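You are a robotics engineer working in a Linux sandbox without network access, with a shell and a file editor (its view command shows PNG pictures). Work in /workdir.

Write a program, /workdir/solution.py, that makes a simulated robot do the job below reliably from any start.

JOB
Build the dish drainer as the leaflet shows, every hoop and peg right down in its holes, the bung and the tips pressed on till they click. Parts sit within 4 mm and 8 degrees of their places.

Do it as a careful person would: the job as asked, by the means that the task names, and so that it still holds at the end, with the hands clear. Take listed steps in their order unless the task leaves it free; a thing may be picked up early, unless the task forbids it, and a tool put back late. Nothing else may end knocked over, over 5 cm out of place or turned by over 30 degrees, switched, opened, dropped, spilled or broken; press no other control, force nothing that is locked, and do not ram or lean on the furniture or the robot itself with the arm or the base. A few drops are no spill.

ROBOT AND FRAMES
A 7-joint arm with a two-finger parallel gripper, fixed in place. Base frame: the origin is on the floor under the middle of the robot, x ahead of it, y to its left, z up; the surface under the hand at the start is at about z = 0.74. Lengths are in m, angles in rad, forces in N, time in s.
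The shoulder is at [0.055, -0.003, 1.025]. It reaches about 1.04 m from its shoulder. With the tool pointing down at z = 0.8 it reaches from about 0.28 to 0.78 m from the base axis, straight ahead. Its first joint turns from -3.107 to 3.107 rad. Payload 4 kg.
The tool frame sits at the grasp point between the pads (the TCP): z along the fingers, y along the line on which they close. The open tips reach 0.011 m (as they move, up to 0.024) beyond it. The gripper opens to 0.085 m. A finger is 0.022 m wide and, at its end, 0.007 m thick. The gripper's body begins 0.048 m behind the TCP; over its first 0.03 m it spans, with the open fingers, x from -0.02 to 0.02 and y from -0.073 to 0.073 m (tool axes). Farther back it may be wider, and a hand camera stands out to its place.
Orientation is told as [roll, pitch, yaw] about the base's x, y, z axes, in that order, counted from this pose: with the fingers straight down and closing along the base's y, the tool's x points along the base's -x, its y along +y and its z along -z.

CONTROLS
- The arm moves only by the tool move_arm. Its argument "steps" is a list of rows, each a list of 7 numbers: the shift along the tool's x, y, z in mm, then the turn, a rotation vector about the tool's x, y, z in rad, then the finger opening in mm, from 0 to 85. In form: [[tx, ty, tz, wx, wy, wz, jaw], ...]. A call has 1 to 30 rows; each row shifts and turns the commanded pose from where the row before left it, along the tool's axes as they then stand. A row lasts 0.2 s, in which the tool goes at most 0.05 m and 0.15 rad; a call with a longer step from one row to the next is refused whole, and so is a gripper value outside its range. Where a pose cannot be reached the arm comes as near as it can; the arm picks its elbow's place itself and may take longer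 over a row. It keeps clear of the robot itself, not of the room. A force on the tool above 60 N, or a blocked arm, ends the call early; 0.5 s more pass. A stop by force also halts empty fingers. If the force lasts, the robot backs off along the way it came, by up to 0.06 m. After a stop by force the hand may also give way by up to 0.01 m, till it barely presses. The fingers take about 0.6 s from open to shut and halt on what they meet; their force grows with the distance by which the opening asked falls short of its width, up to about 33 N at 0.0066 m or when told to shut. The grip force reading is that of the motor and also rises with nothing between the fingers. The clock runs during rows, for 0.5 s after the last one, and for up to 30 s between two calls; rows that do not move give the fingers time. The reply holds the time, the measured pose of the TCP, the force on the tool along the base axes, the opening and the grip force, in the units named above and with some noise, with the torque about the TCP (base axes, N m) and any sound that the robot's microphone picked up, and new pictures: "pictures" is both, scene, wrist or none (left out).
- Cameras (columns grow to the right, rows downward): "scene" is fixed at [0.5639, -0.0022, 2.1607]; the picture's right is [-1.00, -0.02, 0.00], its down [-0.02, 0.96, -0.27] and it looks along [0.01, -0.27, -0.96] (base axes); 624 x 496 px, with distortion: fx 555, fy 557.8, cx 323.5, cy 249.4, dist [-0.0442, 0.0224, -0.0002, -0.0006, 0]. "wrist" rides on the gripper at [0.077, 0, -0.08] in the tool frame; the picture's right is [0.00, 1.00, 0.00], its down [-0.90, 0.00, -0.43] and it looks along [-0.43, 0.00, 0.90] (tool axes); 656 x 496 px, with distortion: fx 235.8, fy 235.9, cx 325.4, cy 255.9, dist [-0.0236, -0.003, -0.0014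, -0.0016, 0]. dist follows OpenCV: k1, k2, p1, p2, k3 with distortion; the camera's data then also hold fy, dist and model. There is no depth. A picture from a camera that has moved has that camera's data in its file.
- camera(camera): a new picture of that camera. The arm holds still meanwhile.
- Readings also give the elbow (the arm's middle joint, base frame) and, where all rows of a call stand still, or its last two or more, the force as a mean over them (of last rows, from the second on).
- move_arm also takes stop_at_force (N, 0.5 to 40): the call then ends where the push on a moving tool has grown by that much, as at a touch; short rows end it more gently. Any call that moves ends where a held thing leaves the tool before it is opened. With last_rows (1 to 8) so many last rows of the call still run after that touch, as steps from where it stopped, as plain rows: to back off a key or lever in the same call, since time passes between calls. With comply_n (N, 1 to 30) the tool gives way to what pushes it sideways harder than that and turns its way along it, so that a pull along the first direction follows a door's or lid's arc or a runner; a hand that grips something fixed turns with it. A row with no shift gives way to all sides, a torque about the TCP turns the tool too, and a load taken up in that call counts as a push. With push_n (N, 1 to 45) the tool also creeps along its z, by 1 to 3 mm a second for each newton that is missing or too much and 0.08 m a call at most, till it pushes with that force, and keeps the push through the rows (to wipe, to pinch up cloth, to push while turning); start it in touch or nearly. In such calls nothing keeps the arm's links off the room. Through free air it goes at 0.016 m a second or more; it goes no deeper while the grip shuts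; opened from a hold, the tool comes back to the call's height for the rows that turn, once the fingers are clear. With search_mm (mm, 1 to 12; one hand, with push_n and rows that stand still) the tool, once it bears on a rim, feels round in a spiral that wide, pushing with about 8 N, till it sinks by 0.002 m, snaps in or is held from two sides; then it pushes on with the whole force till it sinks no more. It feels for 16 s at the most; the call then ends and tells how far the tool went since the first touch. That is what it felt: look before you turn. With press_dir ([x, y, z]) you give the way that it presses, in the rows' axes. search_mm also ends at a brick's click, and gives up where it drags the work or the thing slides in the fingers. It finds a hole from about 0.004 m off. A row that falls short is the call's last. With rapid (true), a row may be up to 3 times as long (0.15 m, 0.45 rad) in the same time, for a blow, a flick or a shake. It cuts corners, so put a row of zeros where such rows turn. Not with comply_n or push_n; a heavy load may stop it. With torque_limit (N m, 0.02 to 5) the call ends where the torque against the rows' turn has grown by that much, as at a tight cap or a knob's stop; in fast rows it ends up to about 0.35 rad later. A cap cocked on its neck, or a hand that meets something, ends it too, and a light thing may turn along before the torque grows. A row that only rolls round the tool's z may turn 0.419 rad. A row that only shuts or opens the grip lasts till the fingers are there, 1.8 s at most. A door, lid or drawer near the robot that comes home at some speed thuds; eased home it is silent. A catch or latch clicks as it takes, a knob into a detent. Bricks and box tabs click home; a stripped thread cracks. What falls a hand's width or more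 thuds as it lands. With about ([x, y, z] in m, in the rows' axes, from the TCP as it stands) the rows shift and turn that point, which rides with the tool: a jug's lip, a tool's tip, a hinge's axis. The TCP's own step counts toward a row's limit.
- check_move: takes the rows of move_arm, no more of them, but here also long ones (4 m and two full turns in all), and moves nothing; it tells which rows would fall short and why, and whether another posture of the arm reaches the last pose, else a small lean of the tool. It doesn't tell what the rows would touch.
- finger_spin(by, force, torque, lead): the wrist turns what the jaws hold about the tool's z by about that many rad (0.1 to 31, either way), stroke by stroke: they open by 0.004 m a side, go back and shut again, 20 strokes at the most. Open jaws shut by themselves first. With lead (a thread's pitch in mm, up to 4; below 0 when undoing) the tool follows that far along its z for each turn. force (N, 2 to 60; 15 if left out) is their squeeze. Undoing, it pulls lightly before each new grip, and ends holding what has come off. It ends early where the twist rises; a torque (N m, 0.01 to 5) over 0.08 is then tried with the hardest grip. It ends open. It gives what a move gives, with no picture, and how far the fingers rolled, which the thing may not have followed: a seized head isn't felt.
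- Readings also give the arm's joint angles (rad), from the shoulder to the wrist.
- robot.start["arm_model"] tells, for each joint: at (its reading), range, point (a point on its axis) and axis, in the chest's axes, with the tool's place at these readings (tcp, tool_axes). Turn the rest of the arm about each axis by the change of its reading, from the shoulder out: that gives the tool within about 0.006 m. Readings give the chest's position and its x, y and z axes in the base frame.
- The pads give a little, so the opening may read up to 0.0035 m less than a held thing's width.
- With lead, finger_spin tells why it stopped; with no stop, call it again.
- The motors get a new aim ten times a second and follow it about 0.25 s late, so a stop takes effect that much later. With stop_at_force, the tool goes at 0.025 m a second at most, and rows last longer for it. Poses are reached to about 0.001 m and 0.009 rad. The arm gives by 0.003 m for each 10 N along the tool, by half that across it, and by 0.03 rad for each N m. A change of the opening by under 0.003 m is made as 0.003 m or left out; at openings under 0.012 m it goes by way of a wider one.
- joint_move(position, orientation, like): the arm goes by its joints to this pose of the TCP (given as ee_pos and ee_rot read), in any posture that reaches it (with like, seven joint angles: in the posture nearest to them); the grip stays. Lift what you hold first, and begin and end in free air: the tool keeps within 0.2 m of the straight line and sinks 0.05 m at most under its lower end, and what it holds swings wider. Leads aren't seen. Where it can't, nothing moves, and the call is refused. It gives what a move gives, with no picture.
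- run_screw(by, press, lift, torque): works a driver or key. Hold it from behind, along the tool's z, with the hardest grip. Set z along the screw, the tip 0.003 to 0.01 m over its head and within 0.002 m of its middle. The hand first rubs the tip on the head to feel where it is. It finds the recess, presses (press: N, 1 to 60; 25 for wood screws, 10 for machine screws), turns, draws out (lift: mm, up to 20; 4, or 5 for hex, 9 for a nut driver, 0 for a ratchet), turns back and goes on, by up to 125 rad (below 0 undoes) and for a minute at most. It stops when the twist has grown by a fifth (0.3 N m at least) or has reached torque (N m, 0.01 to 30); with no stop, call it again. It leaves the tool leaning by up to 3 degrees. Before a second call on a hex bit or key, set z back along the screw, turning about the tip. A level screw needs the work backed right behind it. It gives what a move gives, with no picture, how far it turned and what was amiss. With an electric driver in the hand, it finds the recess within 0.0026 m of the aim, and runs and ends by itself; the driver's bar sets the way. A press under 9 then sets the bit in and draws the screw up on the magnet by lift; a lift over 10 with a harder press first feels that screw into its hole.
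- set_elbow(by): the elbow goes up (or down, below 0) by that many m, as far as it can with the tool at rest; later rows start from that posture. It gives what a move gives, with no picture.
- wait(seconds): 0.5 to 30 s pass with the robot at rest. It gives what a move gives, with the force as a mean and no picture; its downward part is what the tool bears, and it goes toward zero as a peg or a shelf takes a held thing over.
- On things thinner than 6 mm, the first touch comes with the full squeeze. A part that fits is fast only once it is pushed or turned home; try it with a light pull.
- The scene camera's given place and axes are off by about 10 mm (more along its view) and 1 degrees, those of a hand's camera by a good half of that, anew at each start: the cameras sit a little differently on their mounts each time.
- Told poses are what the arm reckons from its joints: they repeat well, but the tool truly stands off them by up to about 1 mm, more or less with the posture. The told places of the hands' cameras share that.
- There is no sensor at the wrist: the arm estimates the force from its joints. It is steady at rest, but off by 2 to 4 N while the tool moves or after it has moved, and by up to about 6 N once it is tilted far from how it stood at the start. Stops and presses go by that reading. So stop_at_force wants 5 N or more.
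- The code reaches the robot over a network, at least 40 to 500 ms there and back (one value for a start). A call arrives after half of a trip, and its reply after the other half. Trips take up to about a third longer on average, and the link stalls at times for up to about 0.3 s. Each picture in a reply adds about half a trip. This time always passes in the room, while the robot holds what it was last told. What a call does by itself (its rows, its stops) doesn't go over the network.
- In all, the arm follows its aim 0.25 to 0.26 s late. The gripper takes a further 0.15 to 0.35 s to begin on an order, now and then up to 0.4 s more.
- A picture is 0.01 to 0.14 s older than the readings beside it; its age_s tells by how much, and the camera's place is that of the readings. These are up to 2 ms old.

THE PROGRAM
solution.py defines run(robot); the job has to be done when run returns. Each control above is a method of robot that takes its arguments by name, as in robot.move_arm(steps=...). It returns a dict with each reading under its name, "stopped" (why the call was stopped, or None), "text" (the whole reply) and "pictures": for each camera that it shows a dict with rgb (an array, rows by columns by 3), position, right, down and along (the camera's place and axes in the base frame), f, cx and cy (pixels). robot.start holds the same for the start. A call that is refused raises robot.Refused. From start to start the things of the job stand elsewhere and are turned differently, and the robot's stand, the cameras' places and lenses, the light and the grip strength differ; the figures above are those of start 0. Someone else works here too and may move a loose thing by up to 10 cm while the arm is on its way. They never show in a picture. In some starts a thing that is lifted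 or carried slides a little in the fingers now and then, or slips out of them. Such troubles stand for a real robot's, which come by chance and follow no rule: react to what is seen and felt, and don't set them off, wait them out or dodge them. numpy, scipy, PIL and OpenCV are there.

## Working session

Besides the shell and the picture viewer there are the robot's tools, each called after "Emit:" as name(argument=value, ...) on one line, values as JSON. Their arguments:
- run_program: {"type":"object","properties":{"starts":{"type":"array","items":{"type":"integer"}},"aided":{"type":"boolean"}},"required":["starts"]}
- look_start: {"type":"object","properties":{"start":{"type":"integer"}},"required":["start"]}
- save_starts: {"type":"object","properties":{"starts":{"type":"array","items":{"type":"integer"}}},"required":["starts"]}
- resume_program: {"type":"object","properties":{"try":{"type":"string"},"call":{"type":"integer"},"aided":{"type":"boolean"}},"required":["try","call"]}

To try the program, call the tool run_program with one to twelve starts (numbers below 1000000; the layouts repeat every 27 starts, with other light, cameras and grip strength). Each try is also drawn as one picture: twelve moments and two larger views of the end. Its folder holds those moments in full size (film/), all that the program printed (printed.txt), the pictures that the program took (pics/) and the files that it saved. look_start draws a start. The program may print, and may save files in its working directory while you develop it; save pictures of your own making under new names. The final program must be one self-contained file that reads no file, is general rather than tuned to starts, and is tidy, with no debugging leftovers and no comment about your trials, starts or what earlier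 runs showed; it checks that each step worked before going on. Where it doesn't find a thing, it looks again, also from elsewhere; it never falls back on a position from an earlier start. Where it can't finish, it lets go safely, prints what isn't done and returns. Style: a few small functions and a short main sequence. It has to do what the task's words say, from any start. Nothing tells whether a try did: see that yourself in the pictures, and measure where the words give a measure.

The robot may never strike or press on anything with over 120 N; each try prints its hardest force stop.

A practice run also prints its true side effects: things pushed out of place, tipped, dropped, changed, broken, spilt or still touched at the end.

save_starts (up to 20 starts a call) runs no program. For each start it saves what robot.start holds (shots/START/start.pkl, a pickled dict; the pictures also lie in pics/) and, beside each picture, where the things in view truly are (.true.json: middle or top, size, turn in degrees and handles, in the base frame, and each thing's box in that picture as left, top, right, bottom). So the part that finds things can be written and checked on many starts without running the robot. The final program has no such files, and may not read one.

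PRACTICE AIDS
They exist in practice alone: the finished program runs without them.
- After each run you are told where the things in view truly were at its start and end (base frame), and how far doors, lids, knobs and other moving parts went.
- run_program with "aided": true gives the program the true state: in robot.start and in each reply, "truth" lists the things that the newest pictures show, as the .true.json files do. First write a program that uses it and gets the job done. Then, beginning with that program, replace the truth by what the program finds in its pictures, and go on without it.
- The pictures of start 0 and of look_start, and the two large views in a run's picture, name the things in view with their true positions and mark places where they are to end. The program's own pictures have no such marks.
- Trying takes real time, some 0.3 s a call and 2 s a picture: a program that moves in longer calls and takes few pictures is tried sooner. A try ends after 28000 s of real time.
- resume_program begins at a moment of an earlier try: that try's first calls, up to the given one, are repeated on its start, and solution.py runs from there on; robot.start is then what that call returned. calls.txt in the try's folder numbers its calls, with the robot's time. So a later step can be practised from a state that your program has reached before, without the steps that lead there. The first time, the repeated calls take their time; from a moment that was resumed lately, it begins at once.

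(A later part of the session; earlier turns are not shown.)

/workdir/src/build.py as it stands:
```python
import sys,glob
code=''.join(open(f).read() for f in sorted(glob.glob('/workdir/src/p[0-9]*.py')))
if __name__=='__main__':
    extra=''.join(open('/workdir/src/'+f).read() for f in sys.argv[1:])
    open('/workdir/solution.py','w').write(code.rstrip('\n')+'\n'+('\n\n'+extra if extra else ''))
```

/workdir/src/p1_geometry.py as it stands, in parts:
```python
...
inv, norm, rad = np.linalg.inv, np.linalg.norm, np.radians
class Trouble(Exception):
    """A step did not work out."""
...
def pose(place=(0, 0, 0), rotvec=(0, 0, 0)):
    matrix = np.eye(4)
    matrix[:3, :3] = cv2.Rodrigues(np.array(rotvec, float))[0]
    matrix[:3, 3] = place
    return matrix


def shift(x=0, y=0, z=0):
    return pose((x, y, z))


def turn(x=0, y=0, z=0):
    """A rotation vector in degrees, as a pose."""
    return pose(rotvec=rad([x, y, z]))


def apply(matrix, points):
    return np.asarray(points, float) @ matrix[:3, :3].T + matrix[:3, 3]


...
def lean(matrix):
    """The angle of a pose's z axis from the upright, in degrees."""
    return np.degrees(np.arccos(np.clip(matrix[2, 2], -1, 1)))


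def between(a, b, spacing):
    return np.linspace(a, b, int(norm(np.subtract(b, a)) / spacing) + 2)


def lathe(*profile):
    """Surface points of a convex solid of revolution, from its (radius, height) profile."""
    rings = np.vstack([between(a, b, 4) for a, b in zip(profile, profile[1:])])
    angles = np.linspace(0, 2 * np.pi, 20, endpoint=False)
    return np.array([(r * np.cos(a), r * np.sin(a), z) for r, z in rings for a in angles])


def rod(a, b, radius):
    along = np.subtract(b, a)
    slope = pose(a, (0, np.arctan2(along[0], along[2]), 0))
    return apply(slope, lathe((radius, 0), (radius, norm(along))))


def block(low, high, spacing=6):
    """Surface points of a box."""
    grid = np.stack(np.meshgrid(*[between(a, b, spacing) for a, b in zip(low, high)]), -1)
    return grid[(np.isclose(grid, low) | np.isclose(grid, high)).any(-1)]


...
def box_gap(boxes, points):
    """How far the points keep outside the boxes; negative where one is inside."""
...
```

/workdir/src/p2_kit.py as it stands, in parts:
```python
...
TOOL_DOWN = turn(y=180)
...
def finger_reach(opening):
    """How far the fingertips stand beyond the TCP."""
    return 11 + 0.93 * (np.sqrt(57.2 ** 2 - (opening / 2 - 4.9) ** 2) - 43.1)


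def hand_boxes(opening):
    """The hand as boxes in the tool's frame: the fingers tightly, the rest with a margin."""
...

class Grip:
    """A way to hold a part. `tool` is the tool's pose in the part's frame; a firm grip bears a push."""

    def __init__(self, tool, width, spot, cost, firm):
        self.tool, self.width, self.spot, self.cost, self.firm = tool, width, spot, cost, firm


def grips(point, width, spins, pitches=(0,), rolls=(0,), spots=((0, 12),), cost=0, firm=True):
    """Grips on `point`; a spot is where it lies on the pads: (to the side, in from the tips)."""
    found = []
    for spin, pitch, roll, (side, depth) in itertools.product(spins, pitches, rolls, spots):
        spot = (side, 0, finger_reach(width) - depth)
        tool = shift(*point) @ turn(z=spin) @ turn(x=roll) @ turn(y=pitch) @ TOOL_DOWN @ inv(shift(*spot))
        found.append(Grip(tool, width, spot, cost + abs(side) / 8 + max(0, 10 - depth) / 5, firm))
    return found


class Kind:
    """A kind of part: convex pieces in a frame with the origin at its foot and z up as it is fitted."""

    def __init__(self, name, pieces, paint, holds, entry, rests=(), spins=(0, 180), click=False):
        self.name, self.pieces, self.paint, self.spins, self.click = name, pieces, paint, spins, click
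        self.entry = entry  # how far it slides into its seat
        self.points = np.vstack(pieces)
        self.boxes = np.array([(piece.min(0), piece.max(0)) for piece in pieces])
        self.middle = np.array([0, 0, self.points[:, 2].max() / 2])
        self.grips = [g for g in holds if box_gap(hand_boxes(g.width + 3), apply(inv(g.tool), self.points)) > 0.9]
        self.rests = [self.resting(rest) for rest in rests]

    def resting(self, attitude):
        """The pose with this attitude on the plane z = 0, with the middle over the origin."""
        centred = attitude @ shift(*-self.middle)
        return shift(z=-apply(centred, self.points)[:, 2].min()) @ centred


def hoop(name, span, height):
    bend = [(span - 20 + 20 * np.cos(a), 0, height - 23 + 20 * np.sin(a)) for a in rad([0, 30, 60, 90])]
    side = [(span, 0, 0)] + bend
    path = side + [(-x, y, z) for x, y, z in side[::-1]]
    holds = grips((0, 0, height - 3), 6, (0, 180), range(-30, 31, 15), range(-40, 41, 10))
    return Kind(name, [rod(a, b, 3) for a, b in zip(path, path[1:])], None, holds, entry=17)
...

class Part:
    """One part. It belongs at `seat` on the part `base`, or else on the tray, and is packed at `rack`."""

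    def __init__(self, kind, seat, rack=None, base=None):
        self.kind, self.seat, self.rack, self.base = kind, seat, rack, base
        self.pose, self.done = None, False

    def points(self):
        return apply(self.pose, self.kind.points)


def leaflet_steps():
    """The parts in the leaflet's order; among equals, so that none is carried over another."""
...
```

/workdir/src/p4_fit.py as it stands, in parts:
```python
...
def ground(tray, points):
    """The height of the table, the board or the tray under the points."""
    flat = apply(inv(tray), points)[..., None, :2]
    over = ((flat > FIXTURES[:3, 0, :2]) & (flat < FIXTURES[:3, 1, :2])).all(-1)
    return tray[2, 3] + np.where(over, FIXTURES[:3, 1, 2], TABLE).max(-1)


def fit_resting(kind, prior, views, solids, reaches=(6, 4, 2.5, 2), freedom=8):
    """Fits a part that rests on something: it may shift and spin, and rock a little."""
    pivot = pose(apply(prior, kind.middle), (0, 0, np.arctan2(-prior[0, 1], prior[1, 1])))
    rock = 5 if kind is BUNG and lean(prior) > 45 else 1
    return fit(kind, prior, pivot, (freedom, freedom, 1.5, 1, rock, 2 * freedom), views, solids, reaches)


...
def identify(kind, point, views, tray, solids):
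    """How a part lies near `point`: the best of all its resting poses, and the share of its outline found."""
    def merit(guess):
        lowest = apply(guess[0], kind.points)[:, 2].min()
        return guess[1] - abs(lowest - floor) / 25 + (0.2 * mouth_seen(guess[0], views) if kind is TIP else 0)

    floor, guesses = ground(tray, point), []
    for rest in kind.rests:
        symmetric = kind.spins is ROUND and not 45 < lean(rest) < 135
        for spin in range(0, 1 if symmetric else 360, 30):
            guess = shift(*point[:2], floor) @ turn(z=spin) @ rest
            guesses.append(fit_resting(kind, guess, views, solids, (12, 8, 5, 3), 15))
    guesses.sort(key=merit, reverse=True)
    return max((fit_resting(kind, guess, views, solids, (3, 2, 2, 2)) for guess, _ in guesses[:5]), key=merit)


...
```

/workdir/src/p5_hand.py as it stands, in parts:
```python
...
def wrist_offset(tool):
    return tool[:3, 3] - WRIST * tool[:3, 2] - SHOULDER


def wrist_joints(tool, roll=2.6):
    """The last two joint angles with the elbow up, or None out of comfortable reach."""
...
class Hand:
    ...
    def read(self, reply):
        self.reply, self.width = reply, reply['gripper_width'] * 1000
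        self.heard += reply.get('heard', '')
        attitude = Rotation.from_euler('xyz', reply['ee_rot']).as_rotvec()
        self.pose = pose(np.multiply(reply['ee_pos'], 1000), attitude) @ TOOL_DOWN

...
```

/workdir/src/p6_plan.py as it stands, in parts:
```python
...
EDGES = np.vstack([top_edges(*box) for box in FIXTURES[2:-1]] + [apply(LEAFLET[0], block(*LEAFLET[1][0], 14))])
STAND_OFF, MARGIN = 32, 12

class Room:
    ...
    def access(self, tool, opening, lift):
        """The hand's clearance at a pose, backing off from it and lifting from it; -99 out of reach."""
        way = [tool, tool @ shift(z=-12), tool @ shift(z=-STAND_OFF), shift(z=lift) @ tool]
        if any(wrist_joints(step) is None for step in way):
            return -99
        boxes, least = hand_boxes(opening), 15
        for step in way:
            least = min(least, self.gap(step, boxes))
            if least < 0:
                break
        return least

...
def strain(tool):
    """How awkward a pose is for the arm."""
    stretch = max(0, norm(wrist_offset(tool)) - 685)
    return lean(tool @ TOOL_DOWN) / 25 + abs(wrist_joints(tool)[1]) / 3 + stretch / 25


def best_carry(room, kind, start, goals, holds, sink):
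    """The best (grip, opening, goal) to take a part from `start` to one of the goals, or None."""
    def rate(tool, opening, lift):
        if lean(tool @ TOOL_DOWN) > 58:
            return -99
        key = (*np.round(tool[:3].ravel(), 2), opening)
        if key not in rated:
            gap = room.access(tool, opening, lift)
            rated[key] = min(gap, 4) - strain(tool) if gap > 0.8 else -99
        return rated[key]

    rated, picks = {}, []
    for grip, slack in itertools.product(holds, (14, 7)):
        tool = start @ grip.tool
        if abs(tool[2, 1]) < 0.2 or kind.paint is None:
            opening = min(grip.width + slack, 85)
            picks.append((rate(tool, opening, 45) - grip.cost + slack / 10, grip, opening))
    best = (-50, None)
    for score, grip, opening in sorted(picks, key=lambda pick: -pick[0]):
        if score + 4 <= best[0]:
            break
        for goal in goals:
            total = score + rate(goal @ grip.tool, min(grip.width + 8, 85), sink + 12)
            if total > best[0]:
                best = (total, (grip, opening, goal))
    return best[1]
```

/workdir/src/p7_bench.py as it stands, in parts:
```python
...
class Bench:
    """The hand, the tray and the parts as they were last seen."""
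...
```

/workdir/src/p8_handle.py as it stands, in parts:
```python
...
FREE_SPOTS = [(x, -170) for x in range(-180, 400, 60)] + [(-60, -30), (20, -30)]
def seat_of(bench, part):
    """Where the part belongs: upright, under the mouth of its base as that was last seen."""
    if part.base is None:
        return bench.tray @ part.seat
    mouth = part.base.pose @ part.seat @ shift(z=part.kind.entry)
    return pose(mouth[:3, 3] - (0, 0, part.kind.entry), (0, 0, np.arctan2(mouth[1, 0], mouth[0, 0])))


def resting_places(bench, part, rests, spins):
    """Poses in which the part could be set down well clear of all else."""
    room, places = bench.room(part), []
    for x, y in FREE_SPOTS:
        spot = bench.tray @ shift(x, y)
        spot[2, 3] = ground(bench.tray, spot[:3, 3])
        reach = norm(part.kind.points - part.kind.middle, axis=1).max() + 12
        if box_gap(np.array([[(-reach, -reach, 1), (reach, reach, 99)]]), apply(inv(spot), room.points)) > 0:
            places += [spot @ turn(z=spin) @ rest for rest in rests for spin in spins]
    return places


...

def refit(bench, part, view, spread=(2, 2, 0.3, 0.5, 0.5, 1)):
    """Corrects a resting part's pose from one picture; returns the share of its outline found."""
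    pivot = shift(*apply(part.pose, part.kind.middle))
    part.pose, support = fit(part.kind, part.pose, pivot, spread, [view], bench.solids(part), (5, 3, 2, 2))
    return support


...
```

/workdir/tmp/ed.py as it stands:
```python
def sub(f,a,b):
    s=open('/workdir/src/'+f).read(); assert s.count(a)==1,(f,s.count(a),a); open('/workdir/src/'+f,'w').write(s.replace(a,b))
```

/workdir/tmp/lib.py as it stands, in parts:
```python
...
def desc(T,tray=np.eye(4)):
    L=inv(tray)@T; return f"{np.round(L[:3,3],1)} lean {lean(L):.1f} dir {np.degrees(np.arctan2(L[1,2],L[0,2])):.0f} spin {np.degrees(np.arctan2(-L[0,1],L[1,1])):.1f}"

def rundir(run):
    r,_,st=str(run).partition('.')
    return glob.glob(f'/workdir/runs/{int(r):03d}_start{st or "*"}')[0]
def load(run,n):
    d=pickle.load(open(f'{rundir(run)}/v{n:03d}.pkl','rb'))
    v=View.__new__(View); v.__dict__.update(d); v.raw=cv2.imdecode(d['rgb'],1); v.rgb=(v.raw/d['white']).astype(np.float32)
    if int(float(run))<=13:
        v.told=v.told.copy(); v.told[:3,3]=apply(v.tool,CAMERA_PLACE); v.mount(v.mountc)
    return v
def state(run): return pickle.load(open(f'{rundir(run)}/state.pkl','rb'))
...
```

```bash
cd /workdir/tmp; python3 - <<'E'
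from ed import sub
s=open('/workdir/src/p2_kit.py').read()
a=s.index('class Grip:'); b=s.index('class Part:')
s=s[:a]+'''class Grip:
    """A way to hold a part at `point`, which then lies `side` off the pads' middle and `depth` in from the tips."""

    def __init__(self, point, width, attitude, side, depth):
        self.width, self.spot = width, (side, 0, finger_reach(width) - depth)
        self.tool = shift(*point) @ attitude @ TOOL_DOWN @ inv(shift(*self.spot))  # in the part's frame
        self.cost = max(0, 8 - min(depth, 11 - abs(side))) / 2 + abs(side) / 20


def grips(point, width, pitches, spots, rolls=(0,), spin=0):
    return [Grip(point, width, turn(z=spin) @ turn(x=roll) @ turn(y=pitch), *spot)
            for pitch, roll, spot in itertools.product(pitches, rolls, spots)]


class Kind:
    """A kind of part: convex pieces in a frame with the origin at its foot and z up as it is fitted.

    It slides `entry` into its seat, the last `snap` of that with a click, and looks alike at all its `spins`.
    """

    def __init__(self, name, pieces, paint, holds, entry, rests=(), spins=(0, 180), snap=0):
        self.name, self.pieces, self.paint, self.entry, self.snap = name, pieces, paint, entry, snap
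        self.spins = [turn(z=spin) for spin in spins]
        self.points = np.vstack(pieces)
        self.boxes = np.array([(piece.min(0), piece.max(0)) for piece in pieces])
        self.middle = np.array([0, 0, self.points[:, 2].max() / 2])
        self.grips = [g for g in holds if box_gap(hand_boxes(g.width + 3), apply(inv(g.tool), self.points)) > 0.9]
        self.rests = [self.resting(rest) for rest in rests]

    def resting(self, attitude):
        """The pose with this attitude on the plane z = 0, with the middle over the origin."""
        centred = attitude @ shift(*-self.middle)
        return shift(z=-apply(centred, self.points)[:, 2].min()) @ centred

    def headings(self, rest, step):
        """The turns about the upright that make a difference to a resting pose."""
        return range(0, 1 if len(self.spins) > 2 and not lying(rest) else 360, step)


def hoop(name, span, height):
    bend = [(span - 20 + 20 * np.cos(a), 0, height - 23 + 20 * np.sin(a)) for a in rad([0, 30, 60, 90])]
    side = [(span, 0, 0)] + bend
    path = side + [(-x, y, z) for x, y, z in side[::-1]]
    holds = grips((0, 0, height - 3), 6, range(-30, 31, 15), DEEP, rolls=range(-40, 41, 10))
    return Kind(name, [rod(a, b, 3) for a, b in zip(path, path[1:])], None, holds, entry=17)


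def teal(red, green, blue):
    return np.clip((green - red) / (green + 0.08) / 0.2 - 0.5, 0, 1)


def dark(red, green, blue):
    dim = np.clip((0.42 - green + 3 * np.maximum(blue - red, 0)) / 0.12, 0, 1)
    return dim * np.clip((blue + 0.03) / (red + 0.03) / 0.15 - 4.6, 0, 1) * (1 - teal(red, green, blue))


TEAL, DARK = (teal, (-1, 1, 0)), (dark, (-1, -0.2, 0.2))  # a test of the colour; how it changes at an edge
ROUND, SLANTS = range(0, 360, 15), range(-30, 31, 10)
STEEP, ACROSS, INVERTED = ([sign * pitch for pitch in pitches for sign in (1, -1)]
                           for pitches in ((35, 45, 55), (75, 90, 105), (125, 135, 145, 165, 180)))
DEEP = [(0, 12)]
SHALLOW = [(side * (11 - depth), depth) for depth in (3, 4, 5, 7) for side in (-1, 0, 1)] + [(0, 10)]

TALL_HOOP, PLATE_HOOP = hoop('tall hoop', 65, 144), hoop('plate hoop', 45, 99)
PEG = Kind('peg', [lathe((5, 0), (6, 1), (6, 108)), lathe((4, 108), (4, 119), (3, 120))], None,
           grips((0, 0, 98), 12, SLANTS, DEEP), entry=17, spins=ROUND)
DIVIDER = Kind('divider', [block((-1.5, -23, 0), (1.5, 23, 88)), block((-4, -14, 88), (4, 14, 106))], TEAL,
               grips((0, 0, 99), 8, range(-40, 41, 5), [(0, 10), (0, 7), (0, 4)], spin=90), entry=86)
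CUP = Kind('cup', [np.vstack([lathe((3, 0), (3, 90))[::2] + (x, y, 0) for x in (-34, 34) for y in (-23, 23)]
                             + [block((-34, -26, 0), (34, 26, 90), 9), block((-37, -23, 0), (37, 23, 90), 9)])], DARK,
           grips((0, 0, 76), 54, SLANTS, DEEP) + grips((0, 0, 76), 76, SLANTS, DEEP, spin=90), entry=17, rests=[turn()])
BUNG = Kind('bung', [lathe((8, 0), (9, 1), (9, 16)), lathe((14, 16), (14, 20)), lathe((6, 20), (6, 28)),
                     lathe((6, 27), (8, 30), (8, 37), (6, 39))], DARK,
            grips((0, 0, 33), 16, [*SLANTS, *STEEP, *ACROSS], SHALLOW) + grips((0, 0, 6), 18, ACROSS, SHALLOW)
            + grips((0, 0, 18), 28, ACROSS, [(0, 7)]),
            entry=18, snap=6, rests=[turn(), turn(y=90), turn(y=72), turn(y=108)], spins=ROUND)
TIP = Kind('tip', [lathe((9, 0), (9, 14), (8, 17.5), (6, 20), (3.5, 21))], TEAL,
           grips((0, 0, 8), 18, [*SLANTS, *STEEP, *ACROSS, *INVERTED], SHALLOW),
           entry=10, snap=4, rests=[turn(), turn(y=90), turn(y=180)], spins=ROUND)


'''+s[b:]
open('/workdir/src/p2_kit.py','w').write(s)
sub('p1_geometry.py','''def between(''','''def lying(matrix):
    return 45 < lean(matrix) < 135


def between(''')
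sub('p4_fit.py','''        symmetric = kind.spins is ROUND and not 45 < lean(rest) < 135
        for spin in range(0, 1 if symmetric else 360, 30):
''','''        for spin in kind.headings(rest, 30):
''')
sub('p4_fit.py',"kind is BUNG and lean(prior) > 45","kind is BUNG and lying(prior)")
s=open('/workdir/src/p6_plan.py').read()
a=s.index('def best_carry')
s=s[:a]+'''class Station:
    """A place where a part rests. `onward` scores the way from there to its seat."""

    def __init__(self, room, kind, placed):
        self.room, self.kind, self.onward, self.rated = room, kind, 0, {}
        self.likes = [placed @ spin for spin in kind.spins]

    def rate(self, grip):
        """How well a grip suits: (score, the part's pose, the opening round it)."""
        if grip not in self.rated:
            tools = [(like, like @ grip.tool) for like in self.likes]
            ways = [(strain(tool), like, tool) for like, tool in tools
                    if tool[2, 2] < -0.53 and not (lying(like) and abs(tool[2, 1]) > 0.2) and wrist_joints(tool)]
            best = (UNFIT, None, None)
            for (effort, like, tool), slack in itertools.product(sorted(ways, key=lambda way: way[0]), (14, 8)):
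                opening = min(grip.width + slack, 85)
                if best[0] < 3 + slack / 10 - effort:
                    gap = self.room.access(tool, opening, max(45, self.kind.entry + 12))
                    score = min(gap, 1 + gap / 2, 3) + slack / 10 - effort
                    best = (score, like, opening) if gap > 0.3 and score > best[0] else best
            self.rated[grip] = best
        return self.rated[grip]

    def best_carry(self, goals):
        """The best way from here to one of the goals: (score, grip, goal)."""
        best = (UNFIT / 2, None, None)
        for grip in self.kind.grips:
            goal = max(goals, key=lambda goal: goal.rate(grip)[0] + goal.onward)
            score = goal.rate(grip)[0] + goal.onward - grip.cost
            if score + 4.4 > best[0] and score + self.rate(grip)[0] > best[0]:
                best = (score + self.rate(grip)[0], grip, goal)
        return best
'''
s=s.replace("STAND_OFF, MARGIN = 32, 12","STAND_OFF, MARGIN, UNFIT = 32, 12, -999")
s=s.replace("""backing off from it and lifting from it; -99 out of reach.\"\"\"
        way = [tool, tool""","""backing off from it and lifting from it.\"\"\"
        way = [tool @ shift(z=1), tool""").replace("            return -99\n","            return UNFIT\n")
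s=s.replace("return lean(tool @ TOOL_DOWN) / 25 +","return (180 - lean(tool)) / 25 +")
open('/workdir/src/p6_plan.py','w').write(s)

s=open('/workdir/src/p8_handle.py').read()
a=s.index('def resting_places'); b=s.index('def refit')
s=s[:a]+'''def resting_places(bench, part):
    """Poses in which the part could be set down well clear of all else."""
    kind, room, places = part.kind, bench.room(part), []
    reach = norm(kind.points - kind.middle, axis=1).max() + 15
    for x, y in FREE_SPOTS:
        spot = bench.tray @ shift(x, y)
        spot[2, 3] = ground(bench.tray, spot[:3, 3])
        if box_gap(np.array([[(-reach, -reach, 1), (reach, reach, 99)]]), apply(inv(spot), room.points)) > 0:
            places += [spot @ turn(z=spin) @ rest for rest in kind.rests[:2] for spin in kind.headings(rest, 45)]
    return places


def plan(bench, part):
    """The first carry of the shortest way to the seat: (grip, its start, its goal, whether that is the seat)."""
    room = bench.room(part)
    here, seat = Station(room, part.kind, part.pose), Station(room, part.kind, seat_of(bench, part))
    goals, stages = [seat], [Station(room, part.kind, place) for place in resting_places(bench, part)]
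    while goals:
        _, grip, goal = here.best_carry(goals)
        if grip:
            return grip, here, goal, goal is seat
        for stage in stages:
            stage.onward = stage.best_carry(goals)[0]
        goals = sorted((stage for stage in stages if stage.onward > UNFIT / 2), key=lambda stage: -stage.onward)[:12]
        stages = [stage for stage in stages if stage not in goals]
    raise Trouble('there is no way to grip it')


'''+s[b:]
open('/workdir/src/p8_handle.py','w').write(s)
E
cat > t26.py <<'E'
from lib import *
import sys
def show(b,p):
    t=time.time(); steps=[]
    for _ in range(4):
        try: g,here,goal,seats=plan(b,p)
        except Trouble as e: steps.append('FAIL'); break
        s0,T0,o0=here.rate(g); s1,T1,o1=goal.rate(g)
        L=inv(b.tray)@T1
        steps.append(f"[{g.spot[0]:.0f},{finger_reach(g.width)-g.spot[2]:.0f} w{g.width} {180-lean(T0@g.tool):.0f}/{180-lean(T1@g.tool):.0f} s{s0:.1f}/{s1:.1f}"+('' if seats else f" ->{L[0,3]:.0f},{L[1,3]:.0f} l{lean(L):.0f}")+']')
        p.pose=T1
        if seats: break
    return ' '.join(steps)+f' {time.time()-t:.0f}s'
for run in sys.argv[1:]:
    st=state(run); b=Bench.__new__(Bench); b.tray=st['tray']; b.parts=leaflet_steps()
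    if run.startswith('17'): st=pickle.load(open(rundir(run)+'/s00.pkl','rb'))
    for p,(T,d) in zip(b.parts,st['parts']): p.pose=T
    print('--',run,b.tray[:2,3].round())
    for i,p in enumerate(b.parts):
        L=inv(b.tray)@p.pose; d=f"{L[0,3]:.0f},{L[1,3]:.0f} l{lean(L):.0f}"
        r=show(b,p)
        if p.rack is None and (lean(L)>20 or p.kind is CUP) or 'FAIL' in r or '->' in r: print('  ',i,p.kind.name,d,r)
        p.pose=seat_of(b,p)
E
(python3 t26.py 17.0 17.1 17.3 17.8 10 13.2 13.5 13.10 > o1.txt 2>&1 &) ; python3 t26.py 13.13 13.15 13.17 13.19 13.22 13.23 13.24 13.25; sleep 20; cat o1.txt
```

```text
-- 13.13 [ 552. -327.]
   0 bung 71,-137 l89 [0,5 w16 34/55 s2.4/0.9] 2s
   1 cup 249,27 l2 [0,12 w76 2/0 s4.2/4.4] 0s
-- 13.15 [ 553. -325.]
   1 cup 260,-5 l1 [0,12 w76 1/0 s4.3/4.4] 0s
   14 tip 441,-176 l179 FAIL 67s
-- 13.17 [ 481. -325.]
   0 bung 27,-175 l90 [0,10 w16 0/0 s3.5/4.2 ->20,-10 l90] [0,4 w16 35/55 s3.0/1.2] 12s
   1 cup 266,111 l1 [0,12 w54 9/10 s3.9/3.4] 0s
-- 13.19 [ 482. -397.]
   0 bung 82,-146 l90 [0,7 w16 3/0 s4.2/4.3 ->-60,-10 l90] [0,4 w16 45/45 s2.2/1.9] 10s
   1 cup 267,103 l1 [0,12 w54 9/10 s4.0/3.5] 0s
   14 tip 451,-225 l90 [-8,3 w18 35/55 s2.2/2.2] 1s
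-- 13.22 [ 553. -468.]
   0 bung 167,-147 l91 FAIL 15s
   1 cup 237,97 l1 FAIL 0s
-- 13.23 [ 447. -431.]
   0 bung 172,-123 l73 [0,7 w28 2/15 s1.7/3.3 ->14,-156 l90] [0,4 w16 35/55 s3.0/1.2] 11s
   1 cup 244,78 l1 [0,12 w76 9/10 s3.4/3.9] 0s
   16 tip 461,-196 l88 [-7,4 w18 33/55 s1.9/2.2] 1s
-- 13.24 [ 516. -290.]
   0 bung 69,-135 l89 [0,7 w28 4/0 s4.0/4.3 ->20,-10 l90] [0,4 w16 35/55 s2.9/1.2] 15s
   1 cup 249,79 l1 [0,12 w76 1/0 s3.9/4.4] 0s
-- 13.25 [ 518. -432.]
   0 bung 83,-113 l90 [0,7 w16 2/0 s4.3/4.4 ->20,-10 l90] [0,4 w16 45/45 s2.2/1.9] 10s
   1 cup 225,49 l1 [0,12 w54 9/10 s4.0/2.7] 0s
   17 tip 448,-214 l88 [-7,4 w18 33/55 s2.0/2.1] 1s
```

```bash
cd /workdir/tmp; sleep 45; cat o1.txt; cat > t27.py <<'E'
from lib import *
st=state('13.22'); tray=st['tray']
for name,pt,z in (('bung',(30,72),15),('cup',(115,62),60),('divider',(115,62),90),('tall',(-70,72),125),('tip',(140,-5),115)):
    P=apply(tray,(*pt,z)); az=np.degrees(np.arctan2(P[1],P[0]-55)); out=[]
    for tilt in (0,10,20,30,35,45,55):
        for cam in (0,180):
            T=shift(*P)@turn(z=az)@turn(y=-tilt)@turn(z=cam)@TOOL_DOWN
            w=wrist_joints(T); out.append(f"{tilt}/{cam}:{norm(wrist_offset(T)):.0f}"+('' if w else 'x'))
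    print(name,round(az),*out)
E
python3 t27.py
```

```text
bung -46 0/0:757x 0/180:757x 10/0:703x 10/180:703 20/0:650x 20/180:650 30/0:599x 30/180:599 35/0:576x 35/180:576x 45/0:534x 45/180:534x 55/0:503 55/180:503x
cup -52 0/0:758x 0/180:758x 10/0:704x 10/180:704 20/0:650x 20/180:650 30/0:599x 30/180:599 35/0:574x 35/180:574 45/0:530x 45/180:530x 55/0:495 55/180:495x
divider -52 0/0:763x 0/180:763x 10/0:710x 10/180:710 20/0:656x 20/180:656 30/0:603x 30/180:603 35/0:578x 35/180:578 45/0:533x 45/180:533x 55/0:495 55/180:495x
tall -38 0/0:781x 0/180:781x 10/0:728x 10/180:728x 20/0:674x 20/180:674 30/0:621x 30/180:621 35/0:595x 35/180:595 45/0:548x 45/180:548x 55/0:508 55/180:508x
tip -55 0/0:708x 0/180:708 10/0:654x 10/180:654 20/0:600x 20/180:600 30/0:547x 30/180:547 35/0:522x 35/180:522x 45/0:474x 45/180:474x 55/0:434 55/180:434x
```

```bash
cd /workdir/tmp; cat o1.txt; cat > t28.py <<'E'
from lib import *
import sys
run,i=sys.argv[1],int(sys.argv[2])
st=state(run); b=Bench.__new__(Bench); b.tray=st['tray']; b.parts=leaflet_steps()
for p,(T,d) in zip(b.parts,st['parts']): p.pose=T
for p in b.parts[:i]: p.pose=seat_of(b,p)
p=b.parts[i]; room=b.room(p); print(desc(p.pose,b.tray))
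def g2(g): return f"({np.degrees(np.arctan2(-g.tool[0,2],-g.tool[2,2])):.0f},{g.spot[0]:.0f},{finger_reach(g.width)-g.spot[2]:.0f},w{g.width})"
for name,T in (('here',p.pose),('seat',seat_of(b,p))):
    s=Station(room,p.kind,T); ok={}
    for g in p.kind.grips:
        if s.rate(g)[0]>-99: ok.setdefault((round(np.degrees(np.arctan2(-g.tool[0,2],-g.tool[2,2]))),g.width),[]).append(round(s.rate(g)[0]-g.cost,1))
    print(name,{k:(len(v),float(max(v))) for k,v in sorted(ok.items())})
print([tuple(np.round((inv(b.tray)@T@shift(*p.kind.middle))[:2,3]).tolist()) for T in resting_places(b,p) if lean(T)<5])
E
python3 t28.py 13.22 0; python3 t28.py 13.22 1; python3 t28.py 13.15 14
```

```text
[ 166.5 -146.8  -10.4] lean 90.6 dir -100 spin -99.8
here {}
seat {(-45, 16): (3, -0.6), (-35, 16): (11, 1.8), (-30, 16): (11, 1.9), (-20, 16): (12, 2.4), (-10, 16): (4, 1.6), (10, 16): (12, 2.8), (20, 16): (12, 3.1), (30, 16): (11, 2.5), (35, 16): (11, 2.0), (45, 16): (8, 1.3), (55, 16): (7, 0.8)}
[(-120.0, -170.0), (-60.0, -170.0), (-0.0, -170.0), (60.0, -170.0), (-60.0, -30.0), (20.0, -30.0)]
[237.   96.8 -24.9] lean 0.7 dir 49 spin -142.6
here {(-30, 54): (1, 2.1), (30, 54): (1, 2.5)}
seat {(0, 76): (3, 3.5)}
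[]
[ 440.9 -176.   -13.6] lean 179.0 dir 90 spin 134.6
here {(-180, 18): (13, 3.8), (-165, 18): (12, 2.5), (-145, 18): (7, 0.7), (-135, 18): (7, 0.2), (125, 18): (7, 0.7), (135, 18): (7, 1.0), (145, 18): (8, 1.5), (165, 18): (12, 2.9), (180, 18): (13, 3.8)}
seat {(-55, 18): (13, 2.2), (-45, 18): (13, 2.4), (-35, 18): (13, 2.7), (-30, 18): (13, 2.9), (-20, 18): (13, 3.4), (-10, 18): (13, 4.0), (0, 18): (13, 4.4), (10, 18): (13, 4.0), (20, 18): (13, 3.5), (30, 18): (13, 2.8), (35, 18): (13, 2.5), (45, 18): (13, 1.9), (55, 18): (13, 1.5)}
[(-120.0, -170.0), (-60.0, -170.0), (0.0, -170.0), (60.0, -170.0), (240.0, -170.0), (300.0, -170.0), (360.0, -170.0)]
```

```bash
cd /workdir; pkill -f t26.py; ls; ls src tmp; wc -l src/*.py; cat src/p1_geometry.py src/p2_kit.py
```

```text
pics
runs
shots
solution.py
src
start0
tmp
src:
build.py
dev_base.py
dev_cfg.txt
dev_run.py
dev_survey.py
p1_geometry.py
p2_kit.py
p3_camera.py
p4_fit.py
p5_hand.py
p6_plan.py
p7_bench.py
p8_handle.py

tmp:
a.png
b.png
ba.py
base.py
c.png
cal_006_start10.npy
cal_006_start15.npy
cal_006_start4.npy
cal_007_start22.npy
ed.py
ev.sh
geo.py
he10.npy
he15.npy
he4.npy
lg.sh
lib.py
m0.png
m1.png
meas.py
mont.py
o1.txt
ov.py
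show.py
t1.py
t10.py
t11.py
t12.py
t13.py
t14.py
t15.py
t16.py
t17.py
t18.py
t19.py
t2.py
t20.py
t21.py
t22.py
t23.py
t24.py
t25.py
t26.py
t27.py
t28.py
t3.py
t4.py
t5.py
t6.py
t7.py
t8.py
t9.py
w0.png
w1.png
    5 src/build.py
   70 src/dev_base.py
   25 src/dev_run.py
   10 src/dev_survey.py
   89 src/p1_geometry.py
  144 src/p2_kit.py
  124 src/p3_camera.py
  136 src/p4_fit.py
  115 src/p5_hand.py
  106 src/p6_plan.py
  128 src/p7_bench.py
  159 src/p8_handle.py
 1111 total
"""Builds the dish drainer. Lengths are in mm; a pose is a 4 x 4 matrix in the base frame."""
import copy
import itertools

import cv2
import numpy as np
from scipy.optimize import least_squares
from scipy.spatial.transform import Rotation

inv, norm, rad = np.linalg.inv, np.linalg.norm, np.radians


class Trouble(Exception):
    """A step did not work out."""


# ---------------------------------------------------------------- geometry

def pose(place=(0, 0, 0), rotvec=(0, 0, 0)):
    matrix = np.eye(4)
    matrix[:3, :3] = cv2.Rodrigues(np.array(rotvec, float))[0]
    matrix[:3, 3] = place
    return matrix


def shift(x=0, y=0, z=0):
    return pose((x, y, z))


def turn(x=0, y=0, z=0):
    """A rotation vector in degrees, as a pose."""
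    return pose(rotvec=rad([x, y, z]))


def apply(matrix, points):
    return np.asarray(points, float) @ matrix[:3, :3].T + matrix[:3, 3]


def rotvec(matrix):
    return Rotation.from_matrix(matrix[:3, :3]).as_rotvec()


def lean(matrix):
    """The angle of a pose's z axis from the upright, in degrees."""
    return np.degrees(np.arccos(np.clip(matrix[2, 2], -1, 1)))


def lying(matrix):
    return 45 < lean(matrix) < 135


def between(a, b, spacing):
    return np.linspace(a, b, int(norm(np.subtract(b, a)) / spacing) + 2)


def lathe(*profile):
    """Surface points of a convex solid of revolution, from its (radius, height) profile."""
    rings = np.vstack([between(a, b, 4) for a, b in zip(profile, profile[1:])])
    angles = np.linspace(0, 2 * np.pi, 20, endpoint=False)
    return np.array([(r * np.cos(a), r * np.sin(a), z) for r, z in rings for a in angles])


def rod(a, b, radius):
    along = np.subtract(b, a)
    slope = pose(a, (0, np.arctan2(along[0], along[2]), 0))
    return apply(slope, lathe((radius, 0), (radius, norm(along))))


def block(low, high, spacing=6):
    """Surface points of a box."""
    grid = np.stack(np.meshgrid(*[between(a, b, spacing) for a, b in zip(low, high)]), -1)
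    return grid[(np.isclose(grid, low) | np.isclose(grid, high)).any(-1)]


def corners(boxes):
    """The eight corners of each (low, high) box."""
    return np.array([list(itertools.product(*zip(*box))) for box in boxes], float)


def box_gap(boxes, points):
    """How far the points keep outside the boxes; negative where one is inside."""
    if not len(points):
        return np.inf
    gaps = np.full((len(boxes), len(points)), -np.inf)
    for axis in range(3):
        along = points[:, axis]
        gaps = np.maximum(gaps, np.maximum(boxes[:, 0, axis, None] - along, along - boxes[:, 1, axis, None]))
    return gaps.min()


# ---------------------------------------------------------------- the kit
# The tray's frame: origin in the middle of its top, x along it to the right, y away from the robot.

TRAY_HEIGHT = 774
BOARD, TABLE = -24, -34
HOLES = np.array([(30, 72, 22), (-135, 72, 10), (-5, 72, 10)]
                 + [(-145 + 30 * i, y, 10) for y in (15, -75) for i in range(6)]
                 + [(x, y, 16) for y in (-5, -75) for x in (65, 140)], float)  # x, y, diameter
FIXTURES = np.array([
    [(-900, -265, -80), (570, 500, TABLE)], [(-400, -228, -80), (400, 124, BOARD)],
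    [(-170, -105, -80), (170, 105, 0)],  # tray, then its four rims
    [(-170, -105, -80), (170, -100, 4)], [(-170, 100, -80), (170, 105, 4)],
    [(-170, -105, -80), (-165, 105, 4)], [(165, -105, -80), (170, 105, 4)],
    [(-369, 24, -80), (-211, 48, 21)], [(-388, -146, -80), (-196, -32, 17)],  # hoop racks
    [(203, -69, -80), (381, -39, 16)], [(333, 13, -80), (359, 79, 4)],  # peg and divider racks
    [(115, -175, -80), (145, -145, -8)],  # bung holder
    [(660, -600, -80), (900, 500, 900)],  # wall
], float)
LEAFLET = shift(0, 115, TABLE) @ turn(x=-30), np.array([[(-330, 0, 0), (270, 1, 300)]])  # its frame and box
TOOL_DOWN = turn(y=180)
CAMERA_PLACE = (77, 0, -80)  # in the tool's frame


def finger_reach(opening):
    """How far the fingertips stand beyond the TCP."""
    return 11 + 0.93 * (np.sqrt(57.2 ** 2 - (opening / 2 - 4.9) ** 2) - 43.1)


def hand_boxes(opening):
    """The hand as boxes in the tool's frame: the fingers tightly, the rest with a margin."""
    half, tip = opening / 2, finger_reach(opening)
    finger = [(11, half, half + 7.5, tip - 38, tip), (11, half, half + 14.5, tip - 45, tip - 7),
              (20, half, half + 35, tip - 62, tip - 39), (20, half / 2, min(half + 50, 77), tip - 82, tip - 62)]
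    boxes = [[(-x, y0, z0), (x, y1, z1)] for x, y0, y1, z0, z1 in finger]
    boxes += [[(-x, -y1, z0), (x, -y0, z1)] for x, y0, y1, z0, z1 in finger]
    boxes += [[(-22, -30, -90), (22, 30, -46)], [(-22, -75, -95), (22, 75, -56)], [(-40, -42, -110), (40, 42, -62)],
              [(-66, -26, -126), (-30, 26, -76)], [(-50, -50, -340), (50, 50, -98)],
              [(40, -20, -128), (109, 20, -66)], [(40, -50, -175), (90, 50, -120)]]
    return np.array(boxes, float)


class Grip:
    """A way to hold a part at `point`, which then lies `side` off the pads' middle and `depth` in from the tips."""

    def __init__(self, point, width, attitude, side, depth):
        self.width, self.spot = width, (side, 0, finger_reach(width) - depth)
        self.tool = shift(*point) @ attitude @ TOOL_DOWN @ inv(shift(*self.spot))  # in the part's frame
        self.cost = max(0, 8 - min(depth, 11 - abs(side))) / 2 + abs(side) / 20


def grips(point, width, pitches, spots, rolls=(0,), spin=0):
    return [Grip(point, width, turn(z=spin) @ turn(x=roll) @ turn(y=pitch), *spot)
            for pitch, roll, spot in itertools.product(pitches, rolls, spots)]


class Kind:
    """A kind of part: convex pieces in a frame with the origin at its foot and z up as it is fitted.

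    It slides `entry` into its seat, the last `snap` of that with a click, and looks alike at all its `spins`.
    """

    def __init__(self, name, pieces, paint, holds, entry, rests=(), spins=(0, 180), snap=0):
        self.name, self.pieces, self.paint, self.entry, self.snap = name, pieces, paint, entry, snap
        self.spins = [turn(z=spin) for spin in spins]
        self.points = np.vstack(pieces)
        self.boxes = np.array([(piece.min(0), piece.max(0)) for piece in pieces])
        self.middle = np.array([0, 0, self.points[:, 2].max() / 2])
        self.grips = [g for g in holds if box_gap(hand_boxes(g.width + 3), apply(inv(g.tool), self.points)) > 0.9]
        self.rests = [self.resting(rest) for rest in rests]

    def resting(self, attitude):
        """The pose with this attitude on the plane z = 0, with the middle over the origin."""
        centred = attitude @ shift(*-self.middle)
        return shift(z=-apply(centred, self.points)[:, 2].min()) @ centred

    def headings(self, rest, step):
        """The turns about the upright that make a difference to a resting pose."""
        return range(0, 1 if len(self.spins) > 2 and not lying(rest) else 360, step)


def hoop(name, span, height):
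    bend = [(span - 20 + 20 * np.cos(a), 0, height - 23 + 20 * np.sin(a)) for a in rad([0, 30, 60, 90])]
    side = [(span, 0, 0)] + bend
    path = side + [(-x, y, z) for x, y, z in side[::-1]]
    holds = grips((0, 0, height - 3), 6, range(-30, 31, 15), DEEP, rolls=range(-40, 41, 10))
    return Kind(name, [rod(a, b, 3) for a, b in zip(path, path[1:])], None, holds, entry=17)


def teal(red, green, blue):
    return np.clip((green - red) / (green + 0.08) / 0.2 - 0.5, 0, 1)


def dark(red, green, blue):
    dim = np.clip((0.42 - green + 3 * np.maximum(blue - red, 0)) / 0.12, 0, 1)
    return dim * np.clip((blue + 0.03) / (red + 0.03) / 0.15 - 4.6, 0, 1) * (1 - teal(red, green, blue))


TEAL, DARK = (teal, (-1, 1, 0)), (dark, (-1, -0.2, 0.2))  # a test of the colour; how it changes at an edge
ROUND, SLANTS = range(0, 360, 15), range(-30, 31, 10)
STEEP, ACROSS, INVERTED = ([sign * pitch for pitch in pitches for sign in (1, -1)]
                           for pitches in ((35, 45, 55), (75, 90, 105), (125, 135, 145, 165, 180)))
DEEP = [(0, 12)]
SHALLOW = [(side * (11 - depth), depth) for depth in (3, 4, 5, 7) for side in (-1, 0, 1)] + [(0, 10)]

TALL_HOOP, PLATE_HOOP = hoop('tall hoop', 65, 144), hoop('plate hoop', 45, 99)
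PEG = Kind('peg', [lathe((5, 0), (6, 1), (6, 108)), lathe((4, 108), (4, 119), (3, 120))], None,
           grips((0, 0, 98), 12, SLANTS, DEEP), entry=17, spins=ROUND)
DIVIDER = Kind('divider', [block((-1.5, -23, 0), (1.5, 23, 88)), block((-4, -14, 88), (4, 14, 106))], TEAL,
               grips((0, 0, 99), 8, range(-40, 41, 5), [(0, 10), (0, 7), (0, 4)], spin=90), entry=86)
CUP = Kind('cup', [np.vstack([lathe((3, 0), (3, 90))[::2] + (x, y, 0) for x in (-34, 34) for y in (-23, 23)]
                             + [block((-34, -26, 0), (34, 26, 90), 9), block((-37, -23, 0), (37, 23, 90), 9)])], DARK,
           grips((0, 0, 76), 54, SLANTS, DEEP) + grips((0, 0, 76), 76, SLANTS, DEEP, spin=90), entry=17, rests=[turn()])
BUNG = Kind('bung', [lathe((8, 0), (9, 1), (9, 16)), lathe((14, 16), (14, 20)), lathe((6, 20), (6, 28)),
                     lathe((6, 27), (8, 30), (8, 37), (6, 39))], DARK,
            grips((0, 0, 33), 16, [*SLANTS, *STEEP, *ACROSS], SHALLOW) + grips((0, 0, 6), 18, ACROSS, SHALLOW)
            + grips((0, 0, 18), 28, ACROSS, [(0, 7)]),
            entry=18, snap=6, rests=[turn(), turn(y=90), turn(y=72), turn(y=108)], spins=ROUND)
TIP = Kind('tip', [lathe((9, 0), (9, 14), (8, 17.5), (6, 20), (3.5, 21))], TEAL,
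           grips((0, 0, 8), 18, [*SLANTS, *STEEP, *ACROSS, *INVERTED], SHALLOW),
           entry=10, snap=4, rests=[turn(), turn(y=90), turn(y=180)], spins=ROUND)


class Part:
    """One part. It belongs at `seat` on the part `base`, or else on the tray, and is packed at `rack`."""

    def __init__(self, kind, seat, rack=None, base=None):
        self.kind, self.seat, self.rack, self.base = kind, seat, rack, base
        self.pose, self.done = None, False

    def points(self):
        return apply(self.pose, self.kind.points)


def leaflet_steps():
    """The parts in the leaflet's order; among equals, so that none is carried over another."""
    cup = Part(CUP, shift(115, 62, -17))
    hoops = [Part(PLATE_HOOP, shift(5 - 30 * i, -30, -17) @ turn(z=90), shift(-212 - 32 * i, -89, -20) @ turn(z=90))
             for i in range(6)]
    pegs = [Part(PEG, shift(x, y, -17), shift(223 + 46 * i, -54, -20))
            for i, (x, y) in enumerate([(65, -5), (65, -75), (140, -5), (140, -75)])]
    return [Part(BUNG, shift(30, 72, -18)), cup, Part(DIVIDER, shift(z=4), shift(345, 46, -20), cup),
            Part(TALL_HOOP, shift(-70, 72, -17), shift(-290, 36, -20)), *hoops, *pegs,
            *[Part(TIP, shift(z=110), base=peg) for peg in pegs]]
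```

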